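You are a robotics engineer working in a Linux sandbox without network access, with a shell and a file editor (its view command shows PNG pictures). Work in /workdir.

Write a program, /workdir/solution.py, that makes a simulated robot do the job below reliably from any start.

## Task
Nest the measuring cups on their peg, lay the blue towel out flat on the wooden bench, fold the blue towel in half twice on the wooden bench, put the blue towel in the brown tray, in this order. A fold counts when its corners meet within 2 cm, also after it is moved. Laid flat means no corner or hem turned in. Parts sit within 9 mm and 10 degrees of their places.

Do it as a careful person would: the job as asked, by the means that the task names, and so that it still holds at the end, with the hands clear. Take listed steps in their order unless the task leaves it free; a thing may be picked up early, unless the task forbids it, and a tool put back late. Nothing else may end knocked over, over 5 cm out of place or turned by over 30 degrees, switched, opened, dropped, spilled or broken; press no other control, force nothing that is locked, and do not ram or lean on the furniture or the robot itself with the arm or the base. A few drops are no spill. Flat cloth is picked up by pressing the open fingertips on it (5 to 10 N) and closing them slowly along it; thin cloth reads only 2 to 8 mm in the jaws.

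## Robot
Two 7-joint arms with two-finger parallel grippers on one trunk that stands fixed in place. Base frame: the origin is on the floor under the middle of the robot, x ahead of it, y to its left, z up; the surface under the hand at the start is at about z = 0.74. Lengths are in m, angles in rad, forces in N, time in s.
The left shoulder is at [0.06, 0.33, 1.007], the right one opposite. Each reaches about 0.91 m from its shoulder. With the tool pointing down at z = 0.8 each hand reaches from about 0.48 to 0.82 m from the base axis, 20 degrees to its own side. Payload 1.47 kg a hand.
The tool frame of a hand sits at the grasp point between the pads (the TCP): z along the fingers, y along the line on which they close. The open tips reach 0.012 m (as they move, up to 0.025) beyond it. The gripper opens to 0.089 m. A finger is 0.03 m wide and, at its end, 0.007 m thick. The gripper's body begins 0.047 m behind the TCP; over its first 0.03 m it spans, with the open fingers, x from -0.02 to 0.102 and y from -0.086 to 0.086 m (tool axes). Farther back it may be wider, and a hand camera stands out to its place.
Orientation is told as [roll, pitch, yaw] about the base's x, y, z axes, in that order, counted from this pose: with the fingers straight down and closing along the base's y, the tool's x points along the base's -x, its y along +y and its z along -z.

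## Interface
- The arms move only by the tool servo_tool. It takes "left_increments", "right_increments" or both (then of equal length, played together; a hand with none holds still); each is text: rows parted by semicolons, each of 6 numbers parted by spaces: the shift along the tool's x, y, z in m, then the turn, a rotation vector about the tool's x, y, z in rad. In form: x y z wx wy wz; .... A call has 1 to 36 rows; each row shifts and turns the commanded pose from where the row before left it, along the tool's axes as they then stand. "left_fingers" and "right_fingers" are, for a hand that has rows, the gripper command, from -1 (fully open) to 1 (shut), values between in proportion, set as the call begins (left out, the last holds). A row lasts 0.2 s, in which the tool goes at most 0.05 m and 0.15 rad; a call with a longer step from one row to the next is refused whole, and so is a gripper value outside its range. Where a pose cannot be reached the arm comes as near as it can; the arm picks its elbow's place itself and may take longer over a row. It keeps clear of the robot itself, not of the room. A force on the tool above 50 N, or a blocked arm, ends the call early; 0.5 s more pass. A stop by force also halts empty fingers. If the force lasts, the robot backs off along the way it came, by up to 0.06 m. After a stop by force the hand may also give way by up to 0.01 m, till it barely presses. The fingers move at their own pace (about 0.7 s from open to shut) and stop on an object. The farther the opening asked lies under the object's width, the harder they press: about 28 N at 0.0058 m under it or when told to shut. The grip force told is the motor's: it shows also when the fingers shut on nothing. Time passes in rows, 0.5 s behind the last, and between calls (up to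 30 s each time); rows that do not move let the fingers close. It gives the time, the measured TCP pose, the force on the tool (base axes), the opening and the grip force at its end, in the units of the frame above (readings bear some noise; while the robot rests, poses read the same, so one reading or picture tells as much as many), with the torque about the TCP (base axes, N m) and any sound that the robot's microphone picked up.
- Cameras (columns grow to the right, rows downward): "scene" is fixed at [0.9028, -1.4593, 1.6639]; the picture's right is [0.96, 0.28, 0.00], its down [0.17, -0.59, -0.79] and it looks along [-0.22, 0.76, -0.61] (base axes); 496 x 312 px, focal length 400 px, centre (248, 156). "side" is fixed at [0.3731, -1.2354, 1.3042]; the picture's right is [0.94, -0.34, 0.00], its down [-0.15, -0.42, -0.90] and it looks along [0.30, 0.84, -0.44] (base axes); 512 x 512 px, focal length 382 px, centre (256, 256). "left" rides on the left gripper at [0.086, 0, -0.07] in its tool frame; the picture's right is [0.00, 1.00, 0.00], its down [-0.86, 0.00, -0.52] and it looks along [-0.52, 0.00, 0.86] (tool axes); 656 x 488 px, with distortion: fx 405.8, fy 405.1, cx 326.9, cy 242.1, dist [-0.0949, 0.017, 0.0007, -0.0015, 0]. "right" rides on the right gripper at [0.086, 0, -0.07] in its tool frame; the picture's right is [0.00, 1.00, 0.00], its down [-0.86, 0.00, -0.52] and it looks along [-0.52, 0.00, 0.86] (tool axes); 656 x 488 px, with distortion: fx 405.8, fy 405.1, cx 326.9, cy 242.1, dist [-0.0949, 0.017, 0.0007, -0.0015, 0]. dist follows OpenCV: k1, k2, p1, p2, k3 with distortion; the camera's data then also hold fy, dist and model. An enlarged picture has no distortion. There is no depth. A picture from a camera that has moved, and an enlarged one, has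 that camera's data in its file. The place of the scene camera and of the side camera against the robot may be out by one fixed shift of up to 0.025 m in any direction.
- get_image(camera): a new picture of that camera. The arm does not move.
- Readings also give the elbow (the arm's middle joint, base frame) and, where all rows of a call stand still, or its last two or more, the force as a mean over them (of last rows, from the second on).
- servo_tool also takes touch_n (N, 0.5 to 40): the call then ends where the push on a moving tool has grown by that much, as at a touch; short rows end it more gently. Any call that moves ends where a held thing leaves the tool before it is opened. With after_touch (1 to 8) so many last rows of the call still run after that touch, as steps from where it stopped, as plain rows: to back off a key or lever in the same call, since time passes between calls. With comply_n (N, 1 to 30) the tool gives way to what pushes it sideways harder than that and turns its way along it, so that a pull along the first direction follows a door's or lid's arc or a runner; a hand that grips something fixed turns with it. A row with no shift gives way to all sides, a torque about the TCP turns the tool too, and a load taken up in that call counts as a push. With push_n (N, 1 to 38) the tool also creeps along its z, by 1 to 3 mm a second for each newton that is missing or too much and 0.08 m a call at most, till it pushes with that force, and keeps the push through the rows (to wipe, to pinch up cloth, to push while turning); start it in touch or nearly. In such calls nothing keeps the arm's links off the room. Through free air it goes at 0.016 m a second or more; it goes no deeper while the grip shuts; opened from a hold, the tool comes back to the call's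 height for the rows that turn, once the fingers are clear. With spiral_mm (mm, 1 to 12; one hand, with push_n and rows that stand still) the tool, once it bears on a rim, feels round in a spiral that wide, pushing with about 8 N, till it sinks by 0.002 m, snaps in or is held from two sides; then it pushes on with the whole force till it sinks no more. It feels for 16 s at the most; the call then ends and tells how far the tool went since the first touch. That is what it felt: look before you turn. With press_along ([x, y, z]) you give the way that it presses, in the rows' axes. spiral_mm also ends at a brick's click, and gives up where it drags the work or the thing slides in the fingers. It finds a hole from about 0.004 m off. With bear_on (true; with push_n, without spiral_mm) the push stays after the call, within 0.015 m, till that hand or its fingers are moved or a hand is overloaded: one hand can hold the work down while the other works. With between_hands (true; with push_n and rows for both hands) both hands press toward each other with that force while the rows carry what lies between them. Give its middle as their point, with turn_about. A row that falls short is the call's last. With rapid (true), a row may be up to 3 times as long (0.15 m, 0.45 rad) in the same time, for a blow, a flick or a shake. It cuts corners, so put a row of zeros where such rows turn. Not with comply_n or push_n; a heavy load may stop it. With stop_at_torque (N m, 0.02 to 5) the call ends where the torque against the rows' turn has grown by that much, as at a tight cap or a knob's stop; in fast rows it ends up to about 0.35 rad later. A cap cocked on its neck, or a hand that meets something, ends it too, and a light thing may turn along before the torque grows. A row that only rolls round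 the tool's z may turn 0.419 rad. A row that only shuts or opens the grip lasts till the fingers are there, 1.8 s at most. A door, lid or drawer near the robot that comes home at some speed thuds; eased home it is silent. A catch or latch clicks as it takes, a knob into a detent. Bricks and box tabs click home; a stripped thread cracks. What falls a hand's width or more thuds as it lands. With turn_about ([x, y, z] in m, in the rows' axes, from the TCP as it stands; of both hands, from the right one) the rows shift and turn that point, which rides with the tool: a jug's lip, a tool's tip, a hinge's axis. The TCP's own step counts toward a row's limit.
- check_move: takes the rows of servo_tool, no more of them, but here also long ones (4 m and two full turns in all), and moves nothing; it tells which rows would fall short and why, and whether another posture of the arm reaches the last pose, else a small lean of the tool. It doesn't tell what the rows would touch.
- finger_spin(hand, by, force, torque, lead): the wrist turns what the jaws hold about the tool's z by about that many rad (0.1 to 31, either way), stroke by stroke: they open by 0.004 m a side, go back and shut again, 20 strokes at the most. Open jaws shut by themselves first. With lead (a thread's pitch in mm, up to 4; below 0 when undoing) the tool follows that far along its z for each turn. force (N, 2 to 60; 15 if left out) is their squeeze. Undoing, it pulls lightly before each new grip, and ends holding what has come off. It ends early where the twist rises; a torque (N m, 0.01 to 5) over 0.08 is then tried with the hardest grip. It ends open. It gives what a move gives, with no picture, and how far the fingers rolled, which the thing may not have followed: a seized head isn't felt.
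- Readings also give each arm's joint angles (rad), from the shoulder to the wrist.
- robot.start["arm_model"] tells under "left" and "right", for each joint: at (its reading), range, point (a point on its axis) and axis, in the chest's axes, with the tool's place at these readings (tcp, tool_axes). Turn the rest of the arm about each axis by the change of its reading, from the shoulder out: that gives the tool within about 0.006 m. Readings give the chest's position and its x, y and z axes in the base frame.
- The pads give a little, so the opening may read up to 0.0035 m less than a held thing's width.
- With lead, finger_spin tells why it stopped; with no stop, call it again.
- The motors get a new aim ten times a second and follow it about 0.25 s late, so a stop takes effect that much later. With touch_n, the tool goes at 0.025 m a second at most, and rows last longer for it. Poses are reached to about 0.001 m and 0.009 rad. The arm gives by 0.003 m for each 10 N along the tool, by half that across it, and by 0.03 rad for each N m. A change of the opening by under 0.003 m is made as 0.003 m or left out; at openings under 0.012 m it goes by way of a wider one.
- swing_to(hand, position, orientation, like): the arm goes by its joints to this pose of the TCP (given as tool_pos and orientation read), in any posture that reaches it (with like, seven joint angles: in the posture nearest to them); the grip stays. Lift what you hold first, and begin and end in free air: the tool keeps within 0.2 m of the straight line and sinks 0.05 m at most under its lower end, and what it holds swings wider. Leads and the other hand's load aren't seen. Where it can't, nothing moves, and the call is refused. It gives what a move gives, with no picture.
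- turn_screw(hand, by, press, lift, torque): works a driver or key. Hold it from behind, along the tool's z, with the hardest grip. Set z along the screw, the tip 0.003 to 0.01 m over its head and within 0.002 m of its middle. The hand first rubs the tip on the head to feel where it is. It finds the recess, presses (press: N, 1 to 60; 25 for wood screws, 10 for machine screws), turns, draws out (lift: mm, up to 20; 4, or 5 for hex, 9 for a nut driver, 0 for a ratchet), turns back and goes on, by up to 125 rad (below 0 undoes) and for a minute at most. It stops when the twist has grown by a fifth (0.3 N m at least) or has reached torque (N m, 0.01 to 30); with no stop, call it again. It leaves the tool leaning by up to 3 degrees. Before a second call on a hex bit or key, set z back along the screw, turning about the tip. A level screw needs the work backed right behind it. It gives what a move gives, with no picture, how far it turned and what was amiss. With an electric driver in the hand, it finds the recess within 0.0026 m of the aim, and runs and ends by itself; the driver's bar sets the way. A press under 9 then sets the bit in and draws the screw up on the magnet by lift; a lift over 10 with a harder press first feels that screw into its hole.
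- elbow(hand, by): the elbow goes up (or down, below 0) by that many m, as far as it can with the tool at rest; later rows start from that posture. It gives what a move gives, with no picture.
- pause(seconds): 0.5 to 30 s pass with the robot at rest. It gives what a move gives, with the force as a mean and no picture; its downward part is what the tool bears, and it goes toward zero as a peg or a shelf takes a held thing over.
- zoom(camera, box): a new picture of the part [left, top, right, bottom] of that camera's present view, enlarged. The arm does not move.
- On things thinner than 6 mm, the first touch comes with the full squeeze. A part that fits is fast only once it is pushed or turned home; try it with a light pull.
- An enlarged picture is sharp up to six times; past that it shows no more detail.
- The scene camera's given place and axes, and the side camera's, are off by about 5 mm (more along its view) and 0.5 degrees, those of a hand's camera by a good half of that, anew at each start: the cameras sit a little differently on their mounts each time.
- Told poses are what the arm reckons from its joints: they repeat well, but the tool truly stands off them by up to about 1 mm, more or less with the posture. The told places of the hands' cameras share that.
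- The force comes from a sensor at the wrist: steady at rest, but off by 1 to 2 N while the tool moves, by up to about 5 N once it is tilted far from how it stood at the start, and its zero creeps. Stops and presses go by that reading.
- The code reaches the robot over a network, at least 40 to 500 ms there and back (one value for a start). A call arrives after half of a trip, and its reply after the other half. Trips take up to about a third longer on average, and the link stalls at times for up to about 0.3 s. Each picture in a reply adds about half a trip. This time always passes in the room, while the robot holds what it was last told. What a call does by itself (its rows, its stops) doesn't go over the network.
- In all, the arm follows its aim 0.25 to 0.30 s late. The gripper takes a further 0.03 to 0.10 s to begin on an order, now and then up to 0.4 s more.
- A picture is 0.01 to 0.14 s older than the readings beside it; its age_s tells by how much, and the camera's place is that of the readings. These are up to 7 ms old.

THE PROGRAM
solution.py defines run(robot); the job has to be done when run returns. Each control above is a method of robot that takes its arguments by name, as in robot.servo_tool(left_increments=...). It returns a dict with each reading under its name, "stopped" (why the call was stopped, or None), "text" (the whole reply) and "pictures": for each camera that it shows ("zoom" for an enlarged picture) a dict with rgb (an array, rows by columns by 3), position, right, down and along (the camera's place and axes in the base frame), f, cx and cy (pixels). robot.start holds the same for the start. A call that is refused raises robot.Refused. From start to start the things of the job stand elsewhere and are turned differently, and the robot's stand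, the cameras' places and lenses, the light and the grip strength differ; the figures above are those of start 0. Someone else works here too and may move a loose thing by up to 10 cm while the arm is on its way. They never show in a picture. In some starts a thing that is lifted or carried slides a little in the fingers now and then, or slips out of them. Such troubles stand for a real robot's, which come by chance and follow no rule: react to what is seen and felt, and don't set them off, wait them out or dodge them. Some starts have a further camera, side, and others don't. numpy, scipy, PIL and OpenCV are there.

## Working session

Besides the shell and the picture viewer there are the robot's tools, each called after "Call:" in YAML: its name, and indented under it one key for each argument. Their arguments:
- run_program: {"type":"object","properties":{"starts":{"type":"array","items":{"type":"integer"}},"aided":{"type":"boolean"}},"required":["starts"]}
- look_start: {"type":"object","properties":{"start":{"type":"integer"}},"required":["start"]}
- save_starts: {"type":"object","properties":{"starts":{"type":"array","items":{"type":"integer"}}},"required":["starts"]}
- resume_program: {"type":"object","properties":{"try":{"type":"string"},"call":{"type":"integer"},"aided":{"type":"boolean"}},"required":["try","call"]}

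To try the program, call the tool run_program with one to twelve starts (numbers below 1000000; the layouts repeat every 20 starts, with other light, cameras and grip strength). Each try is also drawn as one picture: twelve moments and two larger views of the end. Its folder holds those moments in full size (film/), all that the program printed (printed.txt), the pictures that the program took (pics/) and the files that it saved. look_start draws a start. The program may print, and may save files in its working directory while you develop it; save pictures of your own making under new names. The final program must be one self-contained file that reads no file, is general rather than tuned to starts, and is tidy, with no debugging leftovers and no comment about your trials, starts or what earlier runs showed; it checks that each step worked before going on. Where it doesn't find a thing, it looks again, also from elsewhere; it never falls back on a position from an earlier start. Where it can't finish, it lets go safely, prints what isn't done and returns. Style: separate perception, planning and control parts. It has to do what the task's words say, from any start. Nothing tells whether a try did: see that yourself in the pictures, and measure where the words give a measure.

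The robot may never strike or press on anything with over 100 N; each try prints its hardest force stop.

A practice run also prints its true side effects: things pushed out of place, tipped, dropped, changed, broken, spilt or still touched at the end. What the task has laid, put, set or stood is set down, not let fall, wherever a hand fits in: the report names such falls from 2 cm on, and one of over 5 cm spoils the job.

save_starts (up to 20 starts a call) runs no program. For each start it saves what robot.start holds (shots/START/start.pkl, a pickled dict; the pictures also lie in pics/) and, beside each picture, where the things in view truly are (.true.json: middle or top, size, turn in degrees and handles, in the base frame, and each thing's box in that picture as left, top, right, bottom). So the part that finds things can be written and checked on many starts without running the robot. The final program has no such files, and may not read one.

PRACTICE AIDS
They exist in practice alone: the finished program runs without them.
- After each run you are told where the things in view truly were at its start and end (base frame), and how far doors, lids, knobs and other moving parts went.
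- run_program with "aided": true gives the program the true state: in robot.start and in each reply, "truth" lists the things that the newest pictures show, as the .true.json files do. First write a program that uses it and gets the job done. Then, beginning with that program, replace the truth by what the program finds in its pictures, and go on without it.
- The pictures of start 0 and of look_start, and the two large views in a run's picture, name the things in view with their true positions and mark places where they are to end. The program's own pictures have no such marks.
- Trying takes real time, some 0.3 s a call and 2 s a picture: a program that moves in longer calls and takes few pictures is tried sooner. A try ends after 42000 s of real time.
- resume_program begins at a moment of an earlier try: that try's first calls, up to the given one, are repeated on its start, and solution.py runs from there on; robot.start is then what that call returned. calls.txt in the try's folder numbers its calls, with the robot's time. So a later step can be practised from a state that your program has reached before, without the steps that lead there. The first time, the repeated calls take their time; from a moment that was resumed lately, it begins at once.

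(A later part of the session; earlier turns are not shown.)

```bash
cd /workdir; ls; wc -l src/* dev/*.py; ls runs | tail -12
```

```text
__pycache__
cupsum.sh
dev
fl.sh
maps.py
mk.sh
mkt.sh
pics
runs
shots
show.py
solution.py
src
src_bak_015
src_bak_029
src_bak_cups
start0
tmp
tools_sheet.py
   131 src/00_head.py
   248 src/20_vision.py
   223 src/30_cups.py
   104 src/35_bench.py
   182 src/37_towel.py
   138 src/40_plan.py
   173 src/42_plan_cups.py
   193 src/44_plan_towel.py
   150 src/50_control.py
   243 src/60_cupjob.py
   279 src/70_toweljob.py
    14 src/90_run.py
    45 dev/base.py
    16 dev/callpic.py
    28 dev/colours.py
    20 dev/colours2.py
    23 dev/cupdata.py
    45 dev/dbg.py
    14 dev/exp1.py
    32 dev/exp2.py
    24 dev/exp3.py
    34 dev/exp4.py
    27 dev/exp5.py
    21 dev/exp6.py
    48 dev/exp_common.py
    34 dev/fake.py
    42 dev/fit_dims.py
    51 dev/fit_fingers.py
    12 dev/fsheet.py
    23 dev/kin.py
    10 dev/offline.py
   173 dev/old_control.py
    84 dev/proto_fold.py
    12 dev/run_cups.py
    30 dev/run_e1.py
    38 dev/run_e2.py
     6 dev/run_e3.py
    32 dev/run_e4.py
    19 dev/run_e5.py
     8 dev/run_t1.py
    16 dev/run_t2.py
    38 dev/run_t3.py
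     3 dev/stack.py
     9 dev/t1.py
    13 dev/t2.py
     6 dev/t3.py
     9 dev/t4.py
    15 dev/t5.py
    10 dev/t6.py
    21 dev/t7.py
    15 dev/t8.py
    13 dev/t9.py
    16 dev/test_cups.py
    15 dev/test_grasp.py
    23 dev/test_mount.py
     9 dev/test_mount2.py
    25 dev/test_rect.py
    52 dev/towel_dbg.py
    11 dev/towelviz.py
     6 dev/truth.py
     7 dev/wsheet.py
    19 dev/zoommap.py
  3380 total
022_start5
023_start5
024_start5
025_start5
026_start5
027_start5
028_start5
029_start5
030_start1
030_start12
030_start5
030_start6
```

```bash
cd /workdir; cat src/70*; cat dev/run_t3.py
```

```text
# ----------------------------------------------------------------------------
# Control: handling cloth
# ----------------------------------------------------------------------------
class ClothHands:
    """Looks at the towel, pinches it and carries it; held tells which hand has which pinch."""

    def __init__(self, arms, eyes, scene):
        self.arms, self.eyes, self.scene, self.models = arms, eyes, scene, arms.model
        self.held = {}

    def free(self):
        return [hand for hand in ("right", "left") if hand not in self.held]

    def holders(self):
        return {hand: self.arms.pose(hand) for hand in self.held}

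    def tips(self, hand):
        return self.arms.pose(hand).apply(SHUT_TIPS)

    def span(self):
        return float(np.linalg.norm(self.tips("left") - self.tips("right")))

    def lift_clear(self, hands):
        lifts = {hand: 0.9 - self.arms.place(hand)[2] for hand in hands if self.arms.place(hand)[2] < 0.89}
        if lifts:
            self.arms.shift({hand: lift * UP for hand, lift in lifts.items()})

    def view(self, target, distance):
        """A view from over a point of the bench, by a hand that is free."""
        free = self.free()
        self.lift_clear(free)
        goals = {hand: rest_pose(hand) for hand in free}
        goals[free[0]] = overhead(self.models[free[0]], target, distance)
        self.arms.reach(goals, {hand: FULL_OPENING for hand in free})
        view = self.eyes.look(free[0])
        view.hide(self.scene.parts)
        return view

    def look(self, target, distance=0.58):
        """A map of the towel about a point; with empty hands, from a second place too if a part is out of sight."""
        views = [self.view(target, distance)]
        towel = TowelMap(views, self.scene)
        if not self.held and towel.found and len(towel.hidden()) > 60:
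            towel = TowelMap(views + [self.view((towel.hidden().mean(0) + towel.middle) / 2, 0.58)], self.scene)
        record(self, towel)  # DBG
        return towel

    def holds(self):
        return all(self.arms.opening(hand) > 0.0007 for hand in self.held)

    def set_on(self, pinches, push):
        """Brings the open fingertips down on the cloth; False if the hands do not get there."""
        openings = {pinch.hand: pinch.opening for pinch in pinches}
        goals = {**{hand: rest_pose(hand) for hand in self.free()},
                 **{pinch.hand: pinch.pose.moved(0.11 * UP) for pinch in pinches}}
        if not self.arms.reach(goals, openings):
            log('  not reached')  # DBG
            return False
        self.arms.follow({pinch.hand: [pinch.pose.moved(0.05 * UP), pinch.pose.moved(0.008 * UP)] for pinch in pinches}, speed=0.12)
        self.arms.grip(openings, rows=4, push_n=push)
        self.held.update({pinch.hand: pinch for pinch in pinches})
        return True

    def pinch(self, *pinches):
        """Pinches the cloth with one hand or two; True if every hand has some."""
        if not self.set_on(pinches, 7):
            return False
        self.arms.grip({pinch.hand: 0.0 for pinch in pinches}, rows=4, push_n=7)
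        self.arms.shift({pinch.hand: 0.02 * UP for pinch in pinches}, speed=0.1)
        log('  PINCH', {pinch.hand: self.arms.opening(pinch.hand) for pinch in pinches})  # DBG
        return self.holds()

    def let_go(self, *hands, opening=0.05):
        """Opens these hands, or all that hold, and lifts them."""
        hands = hands or list(self.held)
        if hands:
            self.arms.grip({hand: opening for hand in hands})
            self.lift_clear(hands)
        self.held = {hand: pinch for hand, pinch in self.held.items() if hand not in hands}

    def station(self, xy, height, span=0.0, across=np.array([0.0, 1.0]), body=None, lean=np.zeros(2)):
        """Poses for the hands that hold the towel, side by side around a point, their ridges facing each other.

        With body, the way in which the towel trails, they are turned as its corners will lie.
        """
        poses = {}
        for hand, pinch in self.held.items():
            inward = -SIDE[hand] * across
            edge = inward if body is None else slanted(body, inward)[1]
            poses[hand] = pinch.carried(self.models[hand], xy - inward * span / 2, height, edge, lean)
        return poses

    def run_through(self, stations, **options):
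        """Carries the cloth through these poses; True if the hands still have it."""
        self.arms.follow({hand: [station[hand] for station in stations] for hand in stations[0]}, **options)
        return self.holds()

    def trail(self):
        """Hangs the towel from the hand that holds it and draws it out on the bench."""
        (hand,) = self.held
        way = plan_trail(self.scene, hand)
        self.arms.shift({hand: at_height((way[0][0] - self.arms.place(hand)[:2]) * [0.3, 0.7], 0.2)})
        self.arms.travel(self.station(*way[0]))
        self.arms.pause(1.0)
        return self.holds() and self.run_through([self.station(*point) for point in way[1:]], speed=0.2)

    def hang(self, xy, height, span, **stance):
        """Lifts the towel between both hands, which keep apart on their way."""
        goal = self.station(xy + [0.05, 0.0], 0.75 * height, span, **stance)
        routes = {hand: self.models[hand].route(self.arms.joints(hand), self.arms.aim[hand], goal[hand]) for hand in HANDS}
        for left, right in zip(routes["left"], routes["right"]):
            apart = (left.place - right.place) * [1, 1, 0]
            widen = max(min(span, 0.25) - np.linalg.norm(apart), 0.0) / 2 * unit(apart)
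            left.place, right.place = left.place + widen, right.place - widen
        self.arms.follow(routes)
        return self.run_through([self.station(xy, height, span, **stance)])

    def stretch(self, longest):
        """Draws the towel taut between the hands; gives the span."""
        apart = unit(self.tips("left") - self.tips("right"))
        self.arms.shift({hand: SIDE[hand] * apart * (longest - self.span()) / 2 for hand in HANDS}, speed=0.025, touch_n=3)
        log('  SPAN', round(self.span(), 3), 'of', round(longest, 3), self.arms.force('left'), self.arms.force('right'))  # DBG
        self.arms.robot.towel()  # DBG
        return self.span()


# ----------------------------------------------------------------------------
# Control: laying the towel flat
# ----------------------------------------------------------------------------
class Spreading:
    """Hung by its diagonal and laid down, the towel shows its other corners; by two of one hem it is laid flat."""

    def __init__(self, hands):
        self.hands, self.scene, self.models = hands, hands.scene, hands.models
        self.trust_pairs = True

    def step(self, towel):
        """One go at the towel."""
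        if not self.by_hem(towel):
            self.by_diagonal(towel.corners + [blind_corner(*tip) for tip in towel.tips])
        self.hands.let_go()

    def first_pinch(self, corners, **options):
        hands = self.hands
        return next(filter(None, (plan_pinch(self.models, hands.free(), self.scene, corner, hands.holders(), **options)
                                  for corner in corners)), None)

    def by_hem(self, towel):
        trusted, self.trust_pairs = self.trust_pairs, True
        pairs = Quad(towel).hems() if towel.area > 0.88 * TOWEL_LENGTH * TOWEL_WIDTH else []
        pairs = order_pairs(self, pairs)  # DBG
        for corners in pairs + list(hem_pairs(towel.corners)) if trusted else []:
            pair = plan_pair(self.models, self.scene, corners)
            if pair:
                log('ACTION pair', [(p.hand, p.side, truth_of(self.hands, p.corner)) for p in pair])  # DBG
                self.trust_pairs = self.hands.pinch(*pair) and self.spread()
                return True
        return False

    def by_diagonal(self, corners):
        hands, y = self.hands, self.scene.lane - 0.03
        first = self.first_pinch(corners)
        log('ACTION single', first and (round(first.corner.score, 2), first.hand, first.side, truth_of(hands, first.corner)))  # DBG
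        if not (first and hands.pinch(first) and hands.trail()):
            return
        towel = hands.look(np.array([0.46, y]), 0.48)
        if not towel.found or first.corner.hem and self.by_neighbour(towel):
            return
        back = unit(plan_trail(self.scene, first.hand)[0][0] - hands.tips(first.hand)[:2])
        ends = sorted(towel.tips, key=lambda tip: -tip[0] @ back)[:2]
        second = self.first_pinch(next((corner for corner in towel.corners if np.linalg.norm(corner.place - tip[0]) < 0.02),
                                       blind_corner(*tip)) for tip in ends)
        log('ACTION tip', second and (round(second.corner.score, 2), second.hand, second.side, truth_of(hands, second.corner)))  # DBG
        if not (second and hands.pinch(second) and hands.hang(np.array([0.34, y]), 0.47, np.clip(hands.span() - 0.03, 0.22, 0.47))):
            return
        span = hands.stretch(0.53)
        way = plan_laying(np.array([0.3, y]), np.array([0.68, y]), np.interp(span, (0.36, 0.46), (0.42, 0.28)), 0.045)
        if hands.holds() and hands.run_through([hands.station(*point, span - 0.01) for point in way], speed=0.2):
            hands.let_go(second.hand if first.corner.score > second.corner.score else first.hand)
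            self.by_neighbour(hands.look(np.array([0.46, y]), 0.48))

    def by_neighbour(self, towel):
        """With a corner in one hand, takes the other corner of its hem, if that shows, and spreads the towel."""
        hands = self.hands
        (first,) = hands.held.values()
        second = towel.found and self.first_pinch(neighbours(towel.corners, first.corner.hem, hands.tips(first.hand)), hem=True)
        log('ACTION neighbour', second and (round(second.corner.score, 2), second.hand, second.side, truth_of(hands, second.corner)))  # DBG
        if second and hands.pinch(second):
            self.spread()
        return bool(second)

    def spread(self):
        """Lays the towel down the lane from the two corners held; False if they were not those of a whole hem."""
        hands, bed = self.hands, self.scene.bed
        # A corner falls open best when it is laid with the same face up as it was pinched.
        faces = [face(pinch) for pinch in hands.held.values() if pinch.corner.hem]
        body = bed.axes[0] * (1 if sum(faces) > 0 else -1)
        log('  SPREAD faces', faces, STYLE)  # DBG
        close_shots(hands, 'pinched')  # DBG
        inset = np.interp(STYLE['slant'], (0, np.pi / 4, np.pi / 2), (STYLE['depth'], 0.707 * STYLE['depth'], STYLE['inset']))
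        drop, stance = TOWEL_LENGTH - inset, dict(across=bed.axes[1], body=body)
        if not hands.hang(np.array([0.55 if body[0] > 0 else 0.36, bed.middle[1]]), drop + 0.07, 0.25, **stance):
            return False
        span = hands.stretch(TOWEL_WIDTH - 0.005)
        way = plan_laying(bed.middle + (TOWEL_LENGTH / 2 + 0.03) * body, bed.middle - (TOWEL_LENGTH / 2 - inset) * body, drop, STYLE['height'])
        if hands.holds():
            hands.run_through([hands.station(*point, span - STYLE['slack'], lean=-body * STYLE['lead'] * (k == len(way) - 1), **stance) for k, point in enumerate(way)], speed=0.2)
        close_shots(hands, 'laid')  # DBG
        self.last = (faces, body)  # DBG
        return TOWEL_WIDTH - 0.085 < span < TOWEL_WIDTH - 0.01


# ----------------------------------------------------------------------------
# Control: folding the towel and putting it away
# ----------------------------------------------------------------------------
class Folding:
    """Folds the towel by lifting it along its middle and laying it down doubled; then draws it into the tray."""

    OPENING, INSET = 0.05, 0.02

    def __init__(self, hands):
        self.hands, self.scene, self.models = hands, hands.scene, hands.models

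    def first(self, quad):
        zone = self.scene.place(Rectangle((0.52, self.scene.lane), 0.3, (TOWEL_LENGTH / 2 + BRUSH, TOWEL_WIDTH)), (0.0, 0.4))
        return self.double(quad.middles[[0, 2]], (1, 1), zone.at([-BRUSH / 2, 0.0]), -zone.axes[0], TOWEL_LENGTH / 2)

    def second(self, quad):
        zone = self.scene.place(Rectangle((0.43, 0.0), 0.45, (TOWEL_LENGTH / 2, TOWEL_WIDTH / 2 + BRUSH)), (0.2, 0.6), 0.02)
        return self.double(quad.middles[[3, 1]], (-1, 1), zone.at([0.0, -BRUSH / 2]), -zone.axes[1], TOWEL_WIDTH / 2)

    def double(self, ends, sides, middle, way, length):
        """Lifts the towel by the line between two ends, the left hand's first, and lays it down this way."""
        hands, line = self.hands, unit(ends[0] - ends[1])
        pinches = [Pinch(hand, end - SIDE[hand] * self.INSET * line, -SIDE[hand] * line, side, self.OPENING)
                   for hand, end, side in zip(HANDS, ends, sides)]
        log('ACTION fold', middle, way)  # DBG
        if hands.pinch(*pinches) and max(hands.arms.opening(hand) for hand in HANDS) < 0.009:
            drop, span = length - self.OPENING / 2, hands.span() - 0.002
            across = normal(way) * np.sign(normal(way) @ line)
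            stations = [hands.station(*point, span, across, lean=-0.35 * way)
                        for point in plan_doubling(middle - length / 2 * way, way, drop)]
            log('  clear', np.array([clearance(self.models, s) for s in stations]), [[round(self.models[h].strain(s[h]), 2) for s in stations] for h in HANDS])  # DBG
            hands.arms.shift({hand: (drop - 0.03) * UP for hand in HANDS}, speed=0.12)
            if hands.run_through(stations[:1], speed=0.12):
                hands.arms.pause(1.0)
                hands.arms.robot.towel()  # DBG
                hands.run_through(stations[1:], speed=0.1)
                hands.arms.robot.towel()  # DBG
                hands.arms.grip({hand: 0.04 for hand in HANDS})
                hands.arms.shift({hand: at_height(0.035 * way, 0.01) for hand in HANDS}, speed=0.08)
        hands.let_go(opening=0.04)
        return middle

    def put_away(self, quad):
        """Scoops up the middle of the last fold and draws the towel after it."""
        hands, arms, tray = self.hands, self.hands.arms, self.scene.tray
        edge = unit(quad.corners[3] - quad.corners[2])
        way = -normal(edge)
        spot = quad.middles[2] - 0.0075 * way
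        pinch = Pinch("right", spot, edge, 1, 0.045, -0.22 * way, 0.002)
        log('ACTION carry', spot, way)  # DBG
        if hands.set_on([pinch], 5):
            for opening in (0.03, 0.016, 0.0):
                follow = arms.aim["right"].moved(at_height(-way * (arms.opening("right") - opening) / 2, 0.0))
                arms.follow({"right": [follow] * (1 if opening else 3)}, openings={"right": opening}, push_n=5)
            arms.shift({"right": 0.02 * UP}, speed=0.1)
            log('  PINCH', arms.opening('right'))  # DBG
            if arms.opening("right") > 0.003:
                path = plan_drag(hands.tips("right")[:2], way, tray)
                hands.run_through([{"right": pinch.carried(self.models["right"], xy, height, normal(direction(angle)), -0.3 * direction(angle))}
                                   for xy, height, angle in path], speed=0.08)
                hands.arms.robot.towel()  # DBG
                arms.grip({"right": 0.03})
                arms.shift({"right": at_height(-0.012 * tray.axes[1], 0.015)}, speed=0.08)
        hands.let_go(opening=0.03)
        return tray.middle
D = np.pi / 4
STYLES = [dict(slant=D, depth=0.04, height=0.03, lead=0.0), dict(slant=0, depth=0.04, height=0.04, lead=0.0), dict(slant=0, depth=0.022, height=0.014, lead=-0.3),
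          dict(slant=D, depth=0.03, height=0.015, lead=0.0), dict(slant=2 * D, depth=0.035, height=0.025, lead=0.0), dict(slant=0, depth=0.04, height=0.025, lead=0.5),
          dict(slant=D, depth=0.045, height=0.008, lead=0.0)]
def order_pairs(job, pairs):
    last = getattr(job, 'last', None)
    return sorted(pairs, key=lambda p: -p[0].place[0] * last[1][0]) if last and all(c.gap < 0.018 for p in pairs for c in p) else pairs
def close_shots(hands, tag):
    for h in HANDS: hands.arms.robot.get_image(camera=h)
def is_flat(q): return q.matches(TOWEL_LENGTH, TOWEL_WIDTH, 0.011, 0.02) and q.gaps.max() < 0.012
def press_drag(hands, q, body):
    ends = q.corners[[0, 3] if body[0] > 0 else [1, 2]]; u = unit(ends[0] - ends[1])
    P = [Pinch(h, e - 0.04 * body - SIDE[h] * 0.035 * u, -SIDE[h] * u, 1, 0.01) for h, e in zip(HANDS, ends)]
    if max(hands.models[p.hand].strain(p.pose.moved(at_height(0.05 * body, 0))) for p in P) > 1: return False
    log('ACTION pressdrag')
    if hands.set_on(P, 5): hands.arms.shift({h: at_height(0.05 * body, 0) for h in HANDS}, speed=0.05, push_n=5)
    hands.lift_clear(HANDS); hands.held = {}
    return True
def run(robot):
    r, arms, eyes, hands = setup(robot, not hasattr(robot, 'put'))
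    spreading, folding, t0, k, bed = Spreading(hands), Folding(hands), r.t, start_no() * 2, hands.scene.bed
    was = None
    while r.t < t0 + 640:
        towel = hands.look(bed.middle); q = Quad(towel); big = towel.area > 0.88 * 0.1512
        if getattr(spreading, 'last', None) is not was:
            was = spreading.last; log('RESULT', STYLE, was, 'flat', is_flat(q), 'look', NLOOK[0])
            if big and not is_flat(q) and k % 2 and r.t < t0 + 500 and press_drag(hands, q, was[1]):
                towel = hands.look(bed.middle); q = Quad(towel); log('RESULT drag flat', is_flat(q), 'look', NLOOK[0])
        if r.t > t0 + 500 and is_flat(q): break
        STYLE.update(STYLES[k % 7] if big and r.t < t0 + 500 else STYLES[0]); k += big
        spreading.step(towel)
    else:
        towel = hands.look(bed.middle); q = Quad(towel)
    FOLDED[0] = 1
    if towel.area > 0.14:
        for tag, step, area in (('fold1', folding.first, 0.09), ('fold2', folding.second, 0.05), ('tray', folding.put_away, 0.05)):
            towel = hands.look(step(q), 0.45); fold_errors(r, tag); q = Quad(towel)
            if not 0.7 * area < towel.area < area: break
```

```bash
cd /workdir; cat src/44*
```

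```text
# ----------------------------------------------------------------------------
# Planning: the towel
# ----------------------------------------------------------------------------
STYLE = dict(slant=np.pi / 4, depth=0.04, inset=0.018, height=0.03, lead=0.0, slack=0.002)  # DBG
OUTSIDE = 0.01  # the outer finger comes down so far beside the cloth
BRUSH = 0.09  # so far the hanging ends are brushed over the bench before a fold is laid
SHUT_TIPS = np.array([0.0, 0.0, tip_reach(0.0)])


class Scene:
    """What stands around the towel, and the free lane between the tray and the cups."""

    def __init__(self, edge, tray, board, cups):
        self.edge, self.tray, self.board, self.cups = edge, tray, board, cups
        self.parts = [part for cup in cups for part in cup.parts()]
        beside = np.concatenate([board.border()] + [(part[:, None] + circle(0.015, 0.0, count=4)).reshape(-1, 3)[::3, :2]
                                                    for part in self.parts])
        self.obstacles = np.r_[tray.border(), beside]
        self.lane = (tray.corners()[:, 1].max() + beside[:, 1].min()) / 2
        self.bed = self.place(Rectangle((max(edge + 0.035, 0.3) + TOWEL_LENGTH / 2, self.lane), 0.0,
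                                        (TOWEL_LENGTH, TOWEL_WIDTH)), (-0.3, 0.3))

    def may_be_cloth(self, xy):
        return (xy[..., 0] > self.edge) & (self.board.gap(xy) > 0.004)

    def floor(self, xy):
        """The height over the bench of what bears the cloth at this point."""
        return TRAY_FLOOR * (self.tray.gap(xy) < 0) + BOARD_THICK * (self.board.gap(xy) < 0)

    def room(self, points):
        """The least gap between these points and the tray's rim, the board and the cups."""
        rim = np.maximum(np.abs(self.tray.gap(points) + 0.003) - 0.006, points[:, 2] - BENCH_Z - TRAY_HEIGHT)
        board = np.maximum(self.board.gap(points), points[:, 2] - BENCH_Z - BOARD_THICK)
        return min(gaps.min() for gaps in [rim, board] + [cup_gap(cup, points) - 0.01 for cup in self.cups])

    def place(self, wish, angles, margin=0.035):
        """The rectangle near the wished one, with its heading in this range, that has room around it."""
        shifts = box(np.arange(-0.04, 0.13, 0.01), np.arange(-0.15, 0.15, 0.005), (0.0,))[:, :2]
        best = (np.inf, wish)
        for angle in np.linspace(*angles, 13):
            turned = Rectangle(wish.middle, angle, wish.size)
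            room = np.minimum(turned.gap(self.obstacles - shifts[:, None]).min(1),
                              turned.corners()[:, 0].min() + shifts[:, 0] - self.edge)
            costs = (8 * np.maximum(margin - room, 0) + 20 * np.maximum(0.012 - room, 0) + np.abs(shifts) @ [1.0, 0.2]
                     + 0.2 * abs(angle - wish.angle))
            if costs.min() < best[0]:
                best = costs.min(), Rectangle(wish.middle + shifts[costs.argmin()], angle, wish.size)
        return best[1]


def overhead(model, target, distance):
    """A viewpoint over a point of the bench from which the picture runs along the lane."""
    across = np.array([0.0, -model.side])
    for lean in np.arange(0.0, 0.9, 0.1):
        axes = tool_axes(heading(-across), 0.37 * across + lean * direction(model.azimuth(target)))
        pose = viewpoint(axes, at_height(target, BENCH_Z), distance * (1 - 0.15 * lean))
        if model.strain(pose) < 0.95:
            break
    return pose


def tips_pose(xy, height, camera, lean=(0.0, 0.0), opening=0.0):
    """The pose with the middle of the fingertips so high over a point of the bench and the camera to that side."""
    axes = tool_axes(heading(-np.asarray(camera)), lean)
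    return Pose(at_height(xy, BENCH_Z + height) - tip_reach(opening) * axes[:, 2], axes)


def holding_pose(model, xy, height, camera, lean=np.zeros(2)):
    """The like pose of shut fingertips, which leans in or out from the wished lean as reach demands."""
    outward = direction(model.azimuth(xy))
    near = np.linalg.norm(xy - 0.25 * lean - model.shoulder[:2]) < 0.32 and height < 0.26
    best = (np.inf, None)
    for more in np.arange(0.0, -0.9, -0.05) if near else np.arange(0.0, 1.5, 0.05):
        pose = tips_pose(xy, height, camera, lean + more * outward)
        strain = model.strain(pose)
        if strain < best[0] or best[0] == np.inf:
            best = strain, pose
        if strain < 0.96:
            break
    return best[1]


class Pinch:
    """A hand's grip on the cloth: the jaws gather a ridge at a spot, from which it runs on along edge.

    Side is 1 if the camera stands over that ridge and -1 if it stands opposite.
    """

    def __init__(self, hand, spot, edge, side, opening, lean=np.zeros(2), height=0.0, corner=None):
        self.hand, self.spot, self.edge, self.side, self.opening, self.corner = hand, spot, edge, side, opening, corner
        self.pose = tips_pose(spot, height + 0.015 * np.linalg.norm(lean), side * edge, lean, opening)

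    def carried(self, model, xy, height, edge, lean=np.zeros(2)):
        """The hand's pose when it holds the cloth there, with the ridge running this way."""
        return holding_pose(model, np.asarray(xy), height, self.side * np.asarray(edge), lean)


def slanted(inward, along):
    """The ways across and along the ridge that is pinched at a corner with these edges."""
    cos, sin = np.cos(STYLE['slant']), np.sin(STYLE['slant'])
    return cos * inward + sin * along, cos * along - sin * inward


def pinches(model, hand, scene, corner):
    """The ways in which a hand can pinch a corner, each with its drawback."""
    way, edge = slanted(corner.inward, corner.along)
    depth, slant = STYLE['depth'], STYLE['slant']
    begin = max(corner.gap - 0.004, 0.0) * np.sin(2 * slant)
    spot = corner.place + (begin + (depth - OUTSIDE) / 2) * way + (STYLE['inset'] + 1.4 * max(corner.gap - 0.008, 0)) * np.cos(2 * slant) * edge
    outward = edge * np.sign(edge @ direction(model.azimuth(spot)))
    for side in (1, -1):
        for lean in (0.0, 0.15, -0.15, 0.3, -0.3, 0.45):
            pinch = Pinch(hand, spot, edge, side, depth + OUTSIDE, lean * outward, scene.floor(spot), corner)
            strain = model.strain(pinch.pose)
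            if strain < 0.97:
                tips = pinch.pose.apply([[0, 0.03, 0], [0, -0.03, 0]])
                points = pinch.pose.moved(0.004 * UP).apply(hand_points(pinch.opening))
                if scene.room(points) > 0.002 and tips[:, 0].min() > scene.edge - 0.005:
                    yield pinch, max(strain, 0.6) + 2 * abs(lean) + 0.2 * (side < 0)
                break


def blind_corner(point, way):
    """A stand-in for a corner that is not recognised, at a tip of the cloth."""
    return Corner(point, unit(way - normal(way)), unit(way + normal(way)))


def turns_freely(model, pinch):
    """Whether the wrist can follow the pinched hem as that is swung across the lane and laid down."""
    edges = [slanted(np.array([body, 0.0]), np.array([0.0, -model.side]))[1] for body in (0.0, face(pinch))]
    poses = [pinch.pose] + [pinch.carried(model, xy, 0.0, edge) for xy, edge in zip((pinch.spot, (0.5, 0.1 * model.side)), edges)]
    joints = [model.posture(pose) for pose in poses]
    return all(found is not None for found in joints) and np.abs(np.diff([found[6] for found in joints])).max() < 2.2


def face(pinch):
    """1 if the cloth must trail away from the robot to lie with the same face up as it was pinched, else -1."""
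    return SIDE[pinch.hand] * np.sign(pinch.corner.inward @ normal(pinch.corner.along))


def plan_pinch(models, hands, scene, corner, others=None, hem=False):
    """The best pinch on a corner by one of these hands, clear of the others' poses; or None."""
    options = [option for hand in hands for option in pinches(models[hand], hand, scene, corner)]
    for pinch, _ in sorted(options, key=lambda option: option[1]):
        if hem and not turns_freely(models[pinch.hand], pinch):
            continue
        if not others or all(clearance(models, {**others, pinch.hand: pinch.pose.moved(lift * UP)}) > 0.015 for lift in (0, 0.11)):
            return pinch
    return None


def plan_pair(models, scene, corners):
    """Pinches for both hands on the two corners of a hem, or None."""
    for left, right in sorted((corners, corners[::-1]), key=lambda pair: pair[1].place[1] - pair[0].place[1]):
        first = left.place[1] > right.place[1] - 0.08 and plan_pinch(models, ["left"], scene, left, hem=True)
        second = first and plan_pinch(models, ["right"], scene, right, {"left": first.pose}, hem=True)
        if second:
            return first, second
    return None


def plan_trail(scene, hand):
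    """Points and heights along which one hand draws the hanging towel out on the bench."""
    start, end = np.array([[0.33, -0.07 * SIDE[hand]], [0.70, 0.16 * SIDE[hand]]]) + [0.0, scene.lane - 0.04]
    return [(start + share * (end - start), height) for share, height in ((0, 0.58), (0.08, 0.53), (0.4, 0.44), (1, 0.22))]


def plan_laying(start, end, drop, height):
    """Points and heights by which hanging cloth is laid down; it first touches at a flat slant."""
    return [(start, drop + 0.06)] + [(start + along * (end - start), height + (1 - down) * (drop - height))
                                     for along, down in ((0.06, 0.0), (0.3, 0.2), (0.7, 0.66), (1.0, 1.0))]


def plan_doubling(tail, way, drop):
    """Points and heights by which doubled cloth is brushed over the bench and laid out from its tail."""
    return [(tail + (share * (drop + BRUSH) - BRUSH) * way, height) for share, height in
            ((0.0, drop + 0.03), (0.05, drop + 0.01), (0.5, drop - 0.045), (0.85, 0.035), (1.0, 0.014))]


def plan_drag(spot, way, tray):
    """Points, heights and headings by which the folded towel is drawn, fold first, over the rim into the tray."""
    into = -tray.axes[1]
    end = tray.middle + (TOWEL_WIDTH / 4 - 0.02) * into
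    lead = np.linalg.norm(end - spot) / 3
    handles = np.array([spot, spot + 0.7 * lead * way, end - 1.6 * lead * into, end])
    t = np.linspace(0, 1, 13)[:, None]
    points = np.hstack([(1 - t) ** 3, 3 * t * (1 - t) ** 2, 3 * t * t * (1 - t), t ** 3]) @ handles
    past_rim = tray.size[1] / 2 - tray.local(points)[:, 1]
    heights = np.interp(past_rim, (-0.12, -0.04, 0.03, 0.12, past_rim[-1]), (0.03, STYLE.get('lift', 0.085), STYLE.get('lift', 0.085), 0.045, 0.024))
    turned = np.interp(t[:, 0], (0.0, 0.6), (0.0, wrap(heading(into) - heading(way))))
    return list(zip(points, heights, heading(way) + turned))[1:]
```

```bash
cd /workdir; cat src/37*; cat src/50*
```

```text
# ----------------------------------------------------------------------------
# Perception: the towel
# ----------------------------------------------------------------------------
TOWEL_LENGTH, TOWEL_WIDTH, CLOTH_Z = 0.45, 0.336, BENCH_Z + 0.002
BLUE, PALE, BARE = range(3)
# The stripes run along the short edges; these are the bands on both sides of each of the two hems.
HEM_BANDS = {"blue": [(-0.015, 0.0, BARE), (0.0, 0.019, BLUE), (0.019, 0.041, PALE), (0.041, 0.063, PALE)],
             "white": [(-0.015, 0.0, BARE), (0.0, 0.021, PALE), (0.021, 0.0435, BLUE), (0.0435, 0.064, PALE)]}
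SURE = 0.72  # the score from which a corner counts as recognised


class Corner:
    """A corner of the towel, with the ways along its long edge and along its hem, and how well it shows.

    Its place is where the two edges would meet; gap tells how much of the tip is curled or turned in.
    """

    def __init__(self, place, inward, along, hem=None, score=0.0, gap=0.0):
        self.place, self.inward, self.along, self.hem, self.score, self.gap = place, inward, along, hem, score, gap

    def at(self, inward, along):
        return self.place + inward * self.inward + along * self.along


@lru_cache(maxsize=None)
def corner_patches(hem):
    """The patches of one colour along both edges of a corner, short of its tip, as (points, colour)."""
    def patch(inward, along):
        return np.dstack(np.meshgrid(np.linspace(*inward, 4), np.linspace(*along, 4))).reshape(-1, 2)

    patches = [(patch((near + 0.003, far - 0.003), along), colour) for near, far, colour in HEM_BANDS[hem]
               for along in ((0.04, 0.06), (0.07, 0.095))]
    patches += [(patch((0.047, 0.06), (0.002, 0.016)), PALE), (patch((0.035, 0.06), (-0.012, -0.002)), BARE),
                (patch((-0.012, 0.025), (-0.015, -0.006)), BARE)]
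    return np.array([points for points, _ in patches]), np.array([colour for _, colour in patches])


class TowelMap:
    """The towel seen from above: the colours of the bench's cells and the towel's outline among them."""

    def __init__(self, views, scene):
        self.grid, self.views = Grid(0.002, (0.16, -0.76), (1.04, 0.5)), views
        blue, pale, count = self.grid.likeness(views, CLOTH_Z, ("blue",), ("white", "grey"))
        self.seen, possible = count > 0, scene.may_be_cloth(self.grid.xy)
        blue, pale = blue * possible, pale * possible
        self.colours = np.dstack([blue, pale, np.clip(self.seen - blue - pale, 0, 1)]).astype(np.float32)
        cloth = cv2.morphologyEx((blue + pale > 0.5).astype(np.uint8), cv2.MORPH_OPEN, np.ones((3, 3), np.uint8))
        _, labels = cv2.connectedComponents(cloth)
        stripes = np.bincount(labels.ravel(), ((blue > 0.6) & (cloth > 0)).ravel())
        self.found = stripes.max() * self.grid.step ** 2 > 0.0008
        self.mask = np.zeros_like(cloth)
        if self.found:
            contour = max(cv2.findContours((labels == stripes.argmax()).astype(np.uint8), cv2.RETR_EXTERNAL,
                                           cv2.CHAIN_APPROX_NONE)[0], key=len)
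            cv2.fillPoly(self.mask, [contour], 1)
            self.outline = self.grid.points(contour[:, 0])
            self.points = self.grid.xy[self.mask > 0]
            self.middle, self.area = self.points.mean(0), len(self.points) * self.grid.step ** 2

    def colours_at(self, points):
        cells = self.grid.cells(points)
        return sample(self.colours, cells.reshape(len(cells), -1, 2)).reshape(cells.shape[:-1] + (3,))

    def gap_to(self, point):
        return float(np.linalg.norm(self.outline - point, axis=1).min())

    def chord(self, start, end):
        """The length of the cloth on the line through two points."""
        way = unit(end - start)
        points = start + np.arange(-0.04, (end - start) @ way + 0.04, 0.001)[:, None] * way
        return 0.001 * float(sample(self.mask.astype(np.float32), self.grid.cells(points)[None]).sum())

    @cached_property
    def tips(self):
        """The points at which the outline juts out, the sharpest first, each with the way into the cloth."""
        radius, tips = 0.025, []
        near = [self.points[np.linalg.norm(self.points - point, axis=1) < radius] for point in self.outline[::2]]
        shares = np.array([len(points) for points in near]) * self.grid.step ** 2 / (np.pi * radius ** 2)
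        for k in np.argsort(shares):
            point = self.outline[2 * k]
            if shares[k] < 0.46 and all(np.linalg.norm(point - other) > radius for other, _ in tips):
                tips.append((point, unit(near[k].mean(0) - point)))
        return tips

    def match_corner(self, guess, hem, reach, twist):
        """The corner with this hem that shows best within reach and twist of a guess."""
        patches, colours = corner_patches(hem)
        shifts = np.dstack(np.meshgrid(*[np.linspace(-reach, reach, 7)] * 2)).reshape(-1, 2)
        frames = np.array([[guess.inward, guess.along] @ turn(-angle * UP)[:2, :2]
                           for angle in np.linspace(-twist, twist, 11)])
        points = guess.place + shifts[:, None, None, None] + (patches @ frames[:, None])
        shown = self.colours_at(points.reshape((-1,) + points.shape[2:])).mean(2)[:, np.arange(len(colours)), colours]
        best = (shown.mean(1) + 0.3 * shown.min(1)).argmax()
        place = guess.place + shifts[best // len(frames)]
        return Corner(place, *frames[best % len(frames)], hem, float(shown[best].min()), self.gap_to(place))

    @cached_property
    def corners(self):
        """The corners that are recognised at the tips of the outline, the best first."""
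        found, corners = [], []
        for point, way in self.tips:
            edges = unit(way + normal(way)), unit(way - normal(way))
            for order, hem in product((1, -1), HEM_BANDS):
                corner = Corner(point - 0.006 * way, *edges[::order])
                for reach, twist in ((0.024, 0.55), (0.008, 0.12), (0.003, 0.04)):
                    corner = self.match_corner(corner, hem, reach, twist)
                found.append(corner)
        for corner in sorted(found, key=lambda corner: 8 * corner.gap - corner.score):
            sure = corner.score > (SURE if corner.gap < 0.018 else 0.93) and corner.gap < 0.026
            if sure and all(np.linalg.norm(corner.place - other.place) > 0.035 for other in corners):
                corners.append(corner)
        return corners

    def hidden(self):
        """The points of the outline beyond which the views show nothing."""
        beside = cv2.dilate((~self.seen).astype(np.uint8), np.ones((9, 9), np.uint8))
        return self.grid.xy[(beside > 0) & (self.mask > 0)]


class Quad:
    """The four straight edges that fit the towel's outline.

    The corners are the far left, near left, near right and far right one; the sides left, near, right and far.
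    """

    def __init__(self, towel):
        middle, size, angle = cv2.minAreaRect(towel.outline.astype(np.float32))
        turns = int(np.round(angle / 90))
        frame = Rectangle(middle, np.radians(angle - 90 * turns), np.roll(size, turns))
        local, lines = frame.local(towel.outline), []
        for axis, sign in ((0, 1), (1, 1), (0, -1), (1, -1)):
            edge = (np.abs(local[:, 1 - axis]) < 0.42 * frame.size[1 - axis]) & (sign * local[:, axis] > 0)
            points = towel.outline[edge] if edge.sum() > 5 else towel.outline
            line = cv2.fitLine(points.astype(np.float32), cv2.DIST_L1, 0, 1e-4, 1e-3).ravel()
            out = normal(line[:2]) * np.sign(sign * normal(line[:2]) @ frame.axes[axis])
            lines.append(np.r_[out, out @ line[2:] + towel.grid.step / 2])
        pairs = np.stack([lines, np.roll(lines, -1, 0)], 1)
        self.corners = np.array([np.linalg.lstsq(pair[:, :2], pair[:, 2], rcond=None)[0] for pair in pairs])
        self.sides = np.linalg.norm(self.corners - np.roll(self.corners, -1, 0), axis=1)
        self.middles = (self.corners + np.roll(self.corners, -1, 0)) / 2
        self.middle = self.corners.mean(0)
        self.gaps = np.array([towel.gap_to(corner) for corner in self.corners])
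        self.area = towel.area
        self.lengths = [towel.chord(*ends) for ends in np.linspace(self.corners[[0, 1]], self.corners[[3, 2]], 12)[1:-1]]
        self.widths = [towel.chord(*ends) for ends in np.linspace(self.corners[[0, 3]], self.corners[[1, 2]], 12)[1:-1]]

    def matches(self, length, width, under, over):
        """Whether it is a full rectangle of this length (outward from the robot) and width, within these margins."""
        excess = np.r_[np.subtract(self.lengths, length), np.subtract(self.widths, width)]
        return excess.min() > -under and excess.max() < over

    def hems(self):
        """The pairs of corners at the ends of those sides that are as long as a hem, the neatest first."""
        pairs = []
        for k in np.flatnonzero(np.abs(self.sides - TOWEL_WIDTH) < 0.03):
            ends = [(k, k - 1, (k + 1) % 4), ((k + 1) % 4, (k + 2) % 4, k)]
            pairs.append([Corner(self.corners[at], *(unit(self.corners[other] - self.corners[at]) for other in others),
                                 "any", 1.0, self.gaps[at]) for at, *others in ends])
        return sorted((pair for pair in pairs if max(corner.gap for corner in pair) < 0.026),
                      key=lambda pair: sum(corner.gap for corner in pair))


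def hem_pairs(corners):
    """The pairs of corners that may be the two ends of one hem."""
    for first, second in combinations(corners, 2):
        apart = second.place - first.place
        facing = min(first.along @ unit(apart), -second.along @ unit(apart)) > 0.8 and np.linalg.norm(apart) > 0.24
        clear = min(first.score, second.score) > 0.92 and max(first.gap, second.gap) < 0.008
        if first.hem == second.hem and np.linalg.norm(apart) < TOWEL_WIDTH + 0.015 and (facing or clear):
            yield first, second


def neighbours(corners, hem, held):
    """The corners that may share their hem with the corner held at this point; its hem may be unknown (None)."""
    for corner in corners:
        toward = held - at_height(corner.place, CLOTH_Z)
        near, straight = (0.15, 0.6) if hem else (0.23, 0.9)
        if (hem in (corner.hem, None) and near < np.linalg.norm(toward) < TOWEL_WIDTH + 0.02
                and corner.along @ unit(toward[:2]) > straight):
            yield corner


# ----------------------------------------------------------------------------
# Control: arms and cameras
# ----------------------------------------------------------------------------
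class Arms:
    """Moves the hands along paths given in the base frame.

    Rows count from the commanded pose, which is not told; aim is its estimate from the rows sent and the poses read.
    """

    ROW_SHIFT, ROW_TURN, ROWS = 0.048, 0.145, 36

    def __init__(self, robot):
        self.robot = robot
        self.state = robot.start
        self.model = {hand: Kinematics(robot.start, hand) for hand in HANDS}
        self.aim = {hand: self.pose(hand) for hand in HANDS}

    def pose(self, hand):
        axes = Rotation.from_euler("xyz", self.state[hand + "_orientation"]).as_matrix() @ FINGERS_DOWN
        return Pose(self.state[hand + "_tool_pos"], axes)

    def place(self, hand):
        return np.array(self.state[hand + "_tool_pos"])

    def joints(self, hand):
        return np.array(self.state[hand + "_joint angles"])

    def force(self, hand):
        return np.array(self.state[hand + "_contact_force"])

    def opening(self, hand):
        return self.state[hand + "_opening"]

    def is_at(self, hand, pose):
        return self.pose(hand).distance_to(pose) < 0.006 and self.pose(hand).angle_to(pose) < 0.035

    def _servo(self, rows, openings, options):
        arguments = dict(options)
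        for hand, hand_rows in rows.items():
            arguments[hand + "_increments"] = "; ".join(" ".join(f"{v:.6f}" for v in row) for row in hand_rows)
            if hand in openings:
                arguments[hand + "_fingers"] = float(np.clip(1 - 2 * openings[hand] / FULL_OPENING, -1, 1))
        self.state = self.robot.servo_tool(**arguments)
        for hand, hand_rows in rows.items():
            for row in hand_rows:
                self.aim[hand] = self.aim[hand] * Pose(row[:3], turn(row[3:]))
            diverted = self.state["stopped"] or "push_n" in options or hand + " hand out of reach" in self.state["text"]
            on_course = not diverted and self.is_at(hand, self.aim[hand])
            self.aim[hand] = self.aim[hand].toward(self.pose(hand), 0.6 if on_course else 1.0)
        return not self.state["stopped"]

    def follow(self, paths, speed=0.24, openings=None, **options):
        """Runs the hands together through their lists of poses; False if the robot stopped early."""
        poses = {hand: self.aim[hand] for hand in paths}
        rows = {hand: [] for hand in paths}
        row_shift, row_turn = min(0.2 * speed, self.ROW_SHIFT), min(0.03 + speed, self.ROW_TURN)
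        for goals in zip(*paths.values()):
            legs = {hand: (goal.place - poses[hand].place, turn_vector(poses[hand].axes.T @ goal.axes))
                    for hand, goal in zip(paths, goals)}
            count = max(max(np.linalg.norm(shift) / row_shift, np.linalg.norm(twist) / row_turn)
                        for shift, twist in legs.values())
            count = max(1, int(np.ceil(count - 1e-6)))
            for (hand, (shift, twist)), goal in zip(legs.items(), goals):
                for k in range(count):
                    axes = poses[hand].axes @ turn(twist * k / count)
                    rows[hand].append(np.r_[axes.T @ shift, twist] / count)
                poses[hand] = goal
        total = len(next(iter(rows.values())))
        return all(self._servo({hand: r[first:first + self.ROWS] for hand, r in rows.items()}, openings or {}, options)
                   for first in range(0, total, self.ROWS))

    def move(self, hand, pose, opening=None, **options):
        """A straight move of one hand."""
        return self.follow({hand: [pose]}, openings=None if opening is None else {hand: opening}, **options)

    def shift(self, shifts, **options):
        """Shifts each hand by its vector, keeping its axes."""
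        return self.follow({hand: [self.aim[hand].moved(by)] for hand, by in shifts.items()}, **options)

    def grip(self, openings, rows=1, **options):
        """Sets the fingers while the hands stand still."""
        return self._servo({hand: [np.zeros(6)] * rows for hand in openings}, openings, options)

    def pause(self, seconds):
        self.state = self.robot.pause(seconds=seconds)

    def travel(self, goals, openings=None, speed=0.24):
        """Takes the hands through free air to their poses; True if all arrive."""
        paths = {hand: self.model[hand].route(self.joints(hand), self.aim[hand], goal) for hand, goal in goals.items()}
        self.follow(paths, speed=speed, openings=openings)
        return all(self.is_at(hand, goal) for hand, goal in goals.items())

    def untwist(self, hand):
        """Lifts an empty hand well clear and lets the arm swing back into its natural posture."""
        model = self.model[hand]
        azimuth = SIDE[hand] * max(SIDE[hand] * model.azimuth(self.place(hand)), 0.0)
        pose = Pose(at_height(model.shoulder[:2] + 0.45 * direction(azimuth), 1.05), tool_axes(azimuth + np.pi))
        self.shift({hand: max(0.97 - self.place(hand)[2], 0.0) * UP})
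        try:
            self.state = self.robot.swing_to(hand=hand, position=pose.place.tolist(), like=model.posture(pose).tolist(),
                                             orientation=[0.0, 0.0, float(wrap(azimuth + np.pi))])
        except self.robot.Refused:
            return
        self.aim[hand] = self.pose(hand)

    def reach(self, goals, openings=None):
        """Takes empty hands through free air to their poses, untwisting an arm where that is needed."""
        for again in (False, True):
            for hand, goal in goals.items():
                if not self.is_at(hand, goal) and (again or self.model[hand].is_twisted(self.joints(hand))):
                    self.untwist(hand)
            steps = plan_turns(self.model, {hand: self.joints(hand) for hand in HANDS}, self.aim, goals)
            if all(self.travel(step, openings) for step in steps):
                return True
        return False


class Eyes:
    """Takes pictures with the hands' cameras and keeps what is known about each camera."""

    def __init__(self, arms):
        self.arms, self.mounts, self.wood = arms, {}, {}
        self.tool_in_camera = {hand: told_pose(arms.state["pictures"][hand]).inverse() * arms.pose(hand) for hand in HANDS}

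    def shoot(self, hand):
        """A raw picture, with the hand's pose and the parts of the robot that may show in it."""
        picture = self.arms.robot.get_image(camera=hand)["pictures"][hand]
        tool, other = told_pose(picture) * self.tool_in_camera[hand], OTHER[hand]
        hiding = [tool.apply(part) for part in finger_parts(self.arms.opening(hand))]
        hiding += [self.arms.pose(other).apply(part) for part in hand_parts(self.arms.opening(other))]
        balls = self.arms.model[other].balls(self.arms.joints(other))
        hiding += [ball + ARM_RADIUS * BALL for ball in balls]
        ahead = [part for part in hiding if ((part - picture["position"]) @ picture["along"]).min() > 0.01]
        return picture, tool, ahead

    def calibrate(self, hand, shots):
        """Finds a camera's mount and colour cast from shots with open fingers; gives their views."""
        self.mounts[hand] = Mount([shot[0] for shot in shots], [shot[1] for shot in shots])
        self.wood[hand] = np.median([View(picture, hiding=hiding).wood for picture, _, hiding in shots], 0)
        return [self.view(hand, shot) for shot in shots]

    def view(self, hand, shot):
        view = View(shot[0], self.mounts[hand].pose, self.wood[hand], shot[2])
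        view.tool = shot[1]
        return view

    def look(self, hand):
        return self.view(hand, self.shoot(hand))
```

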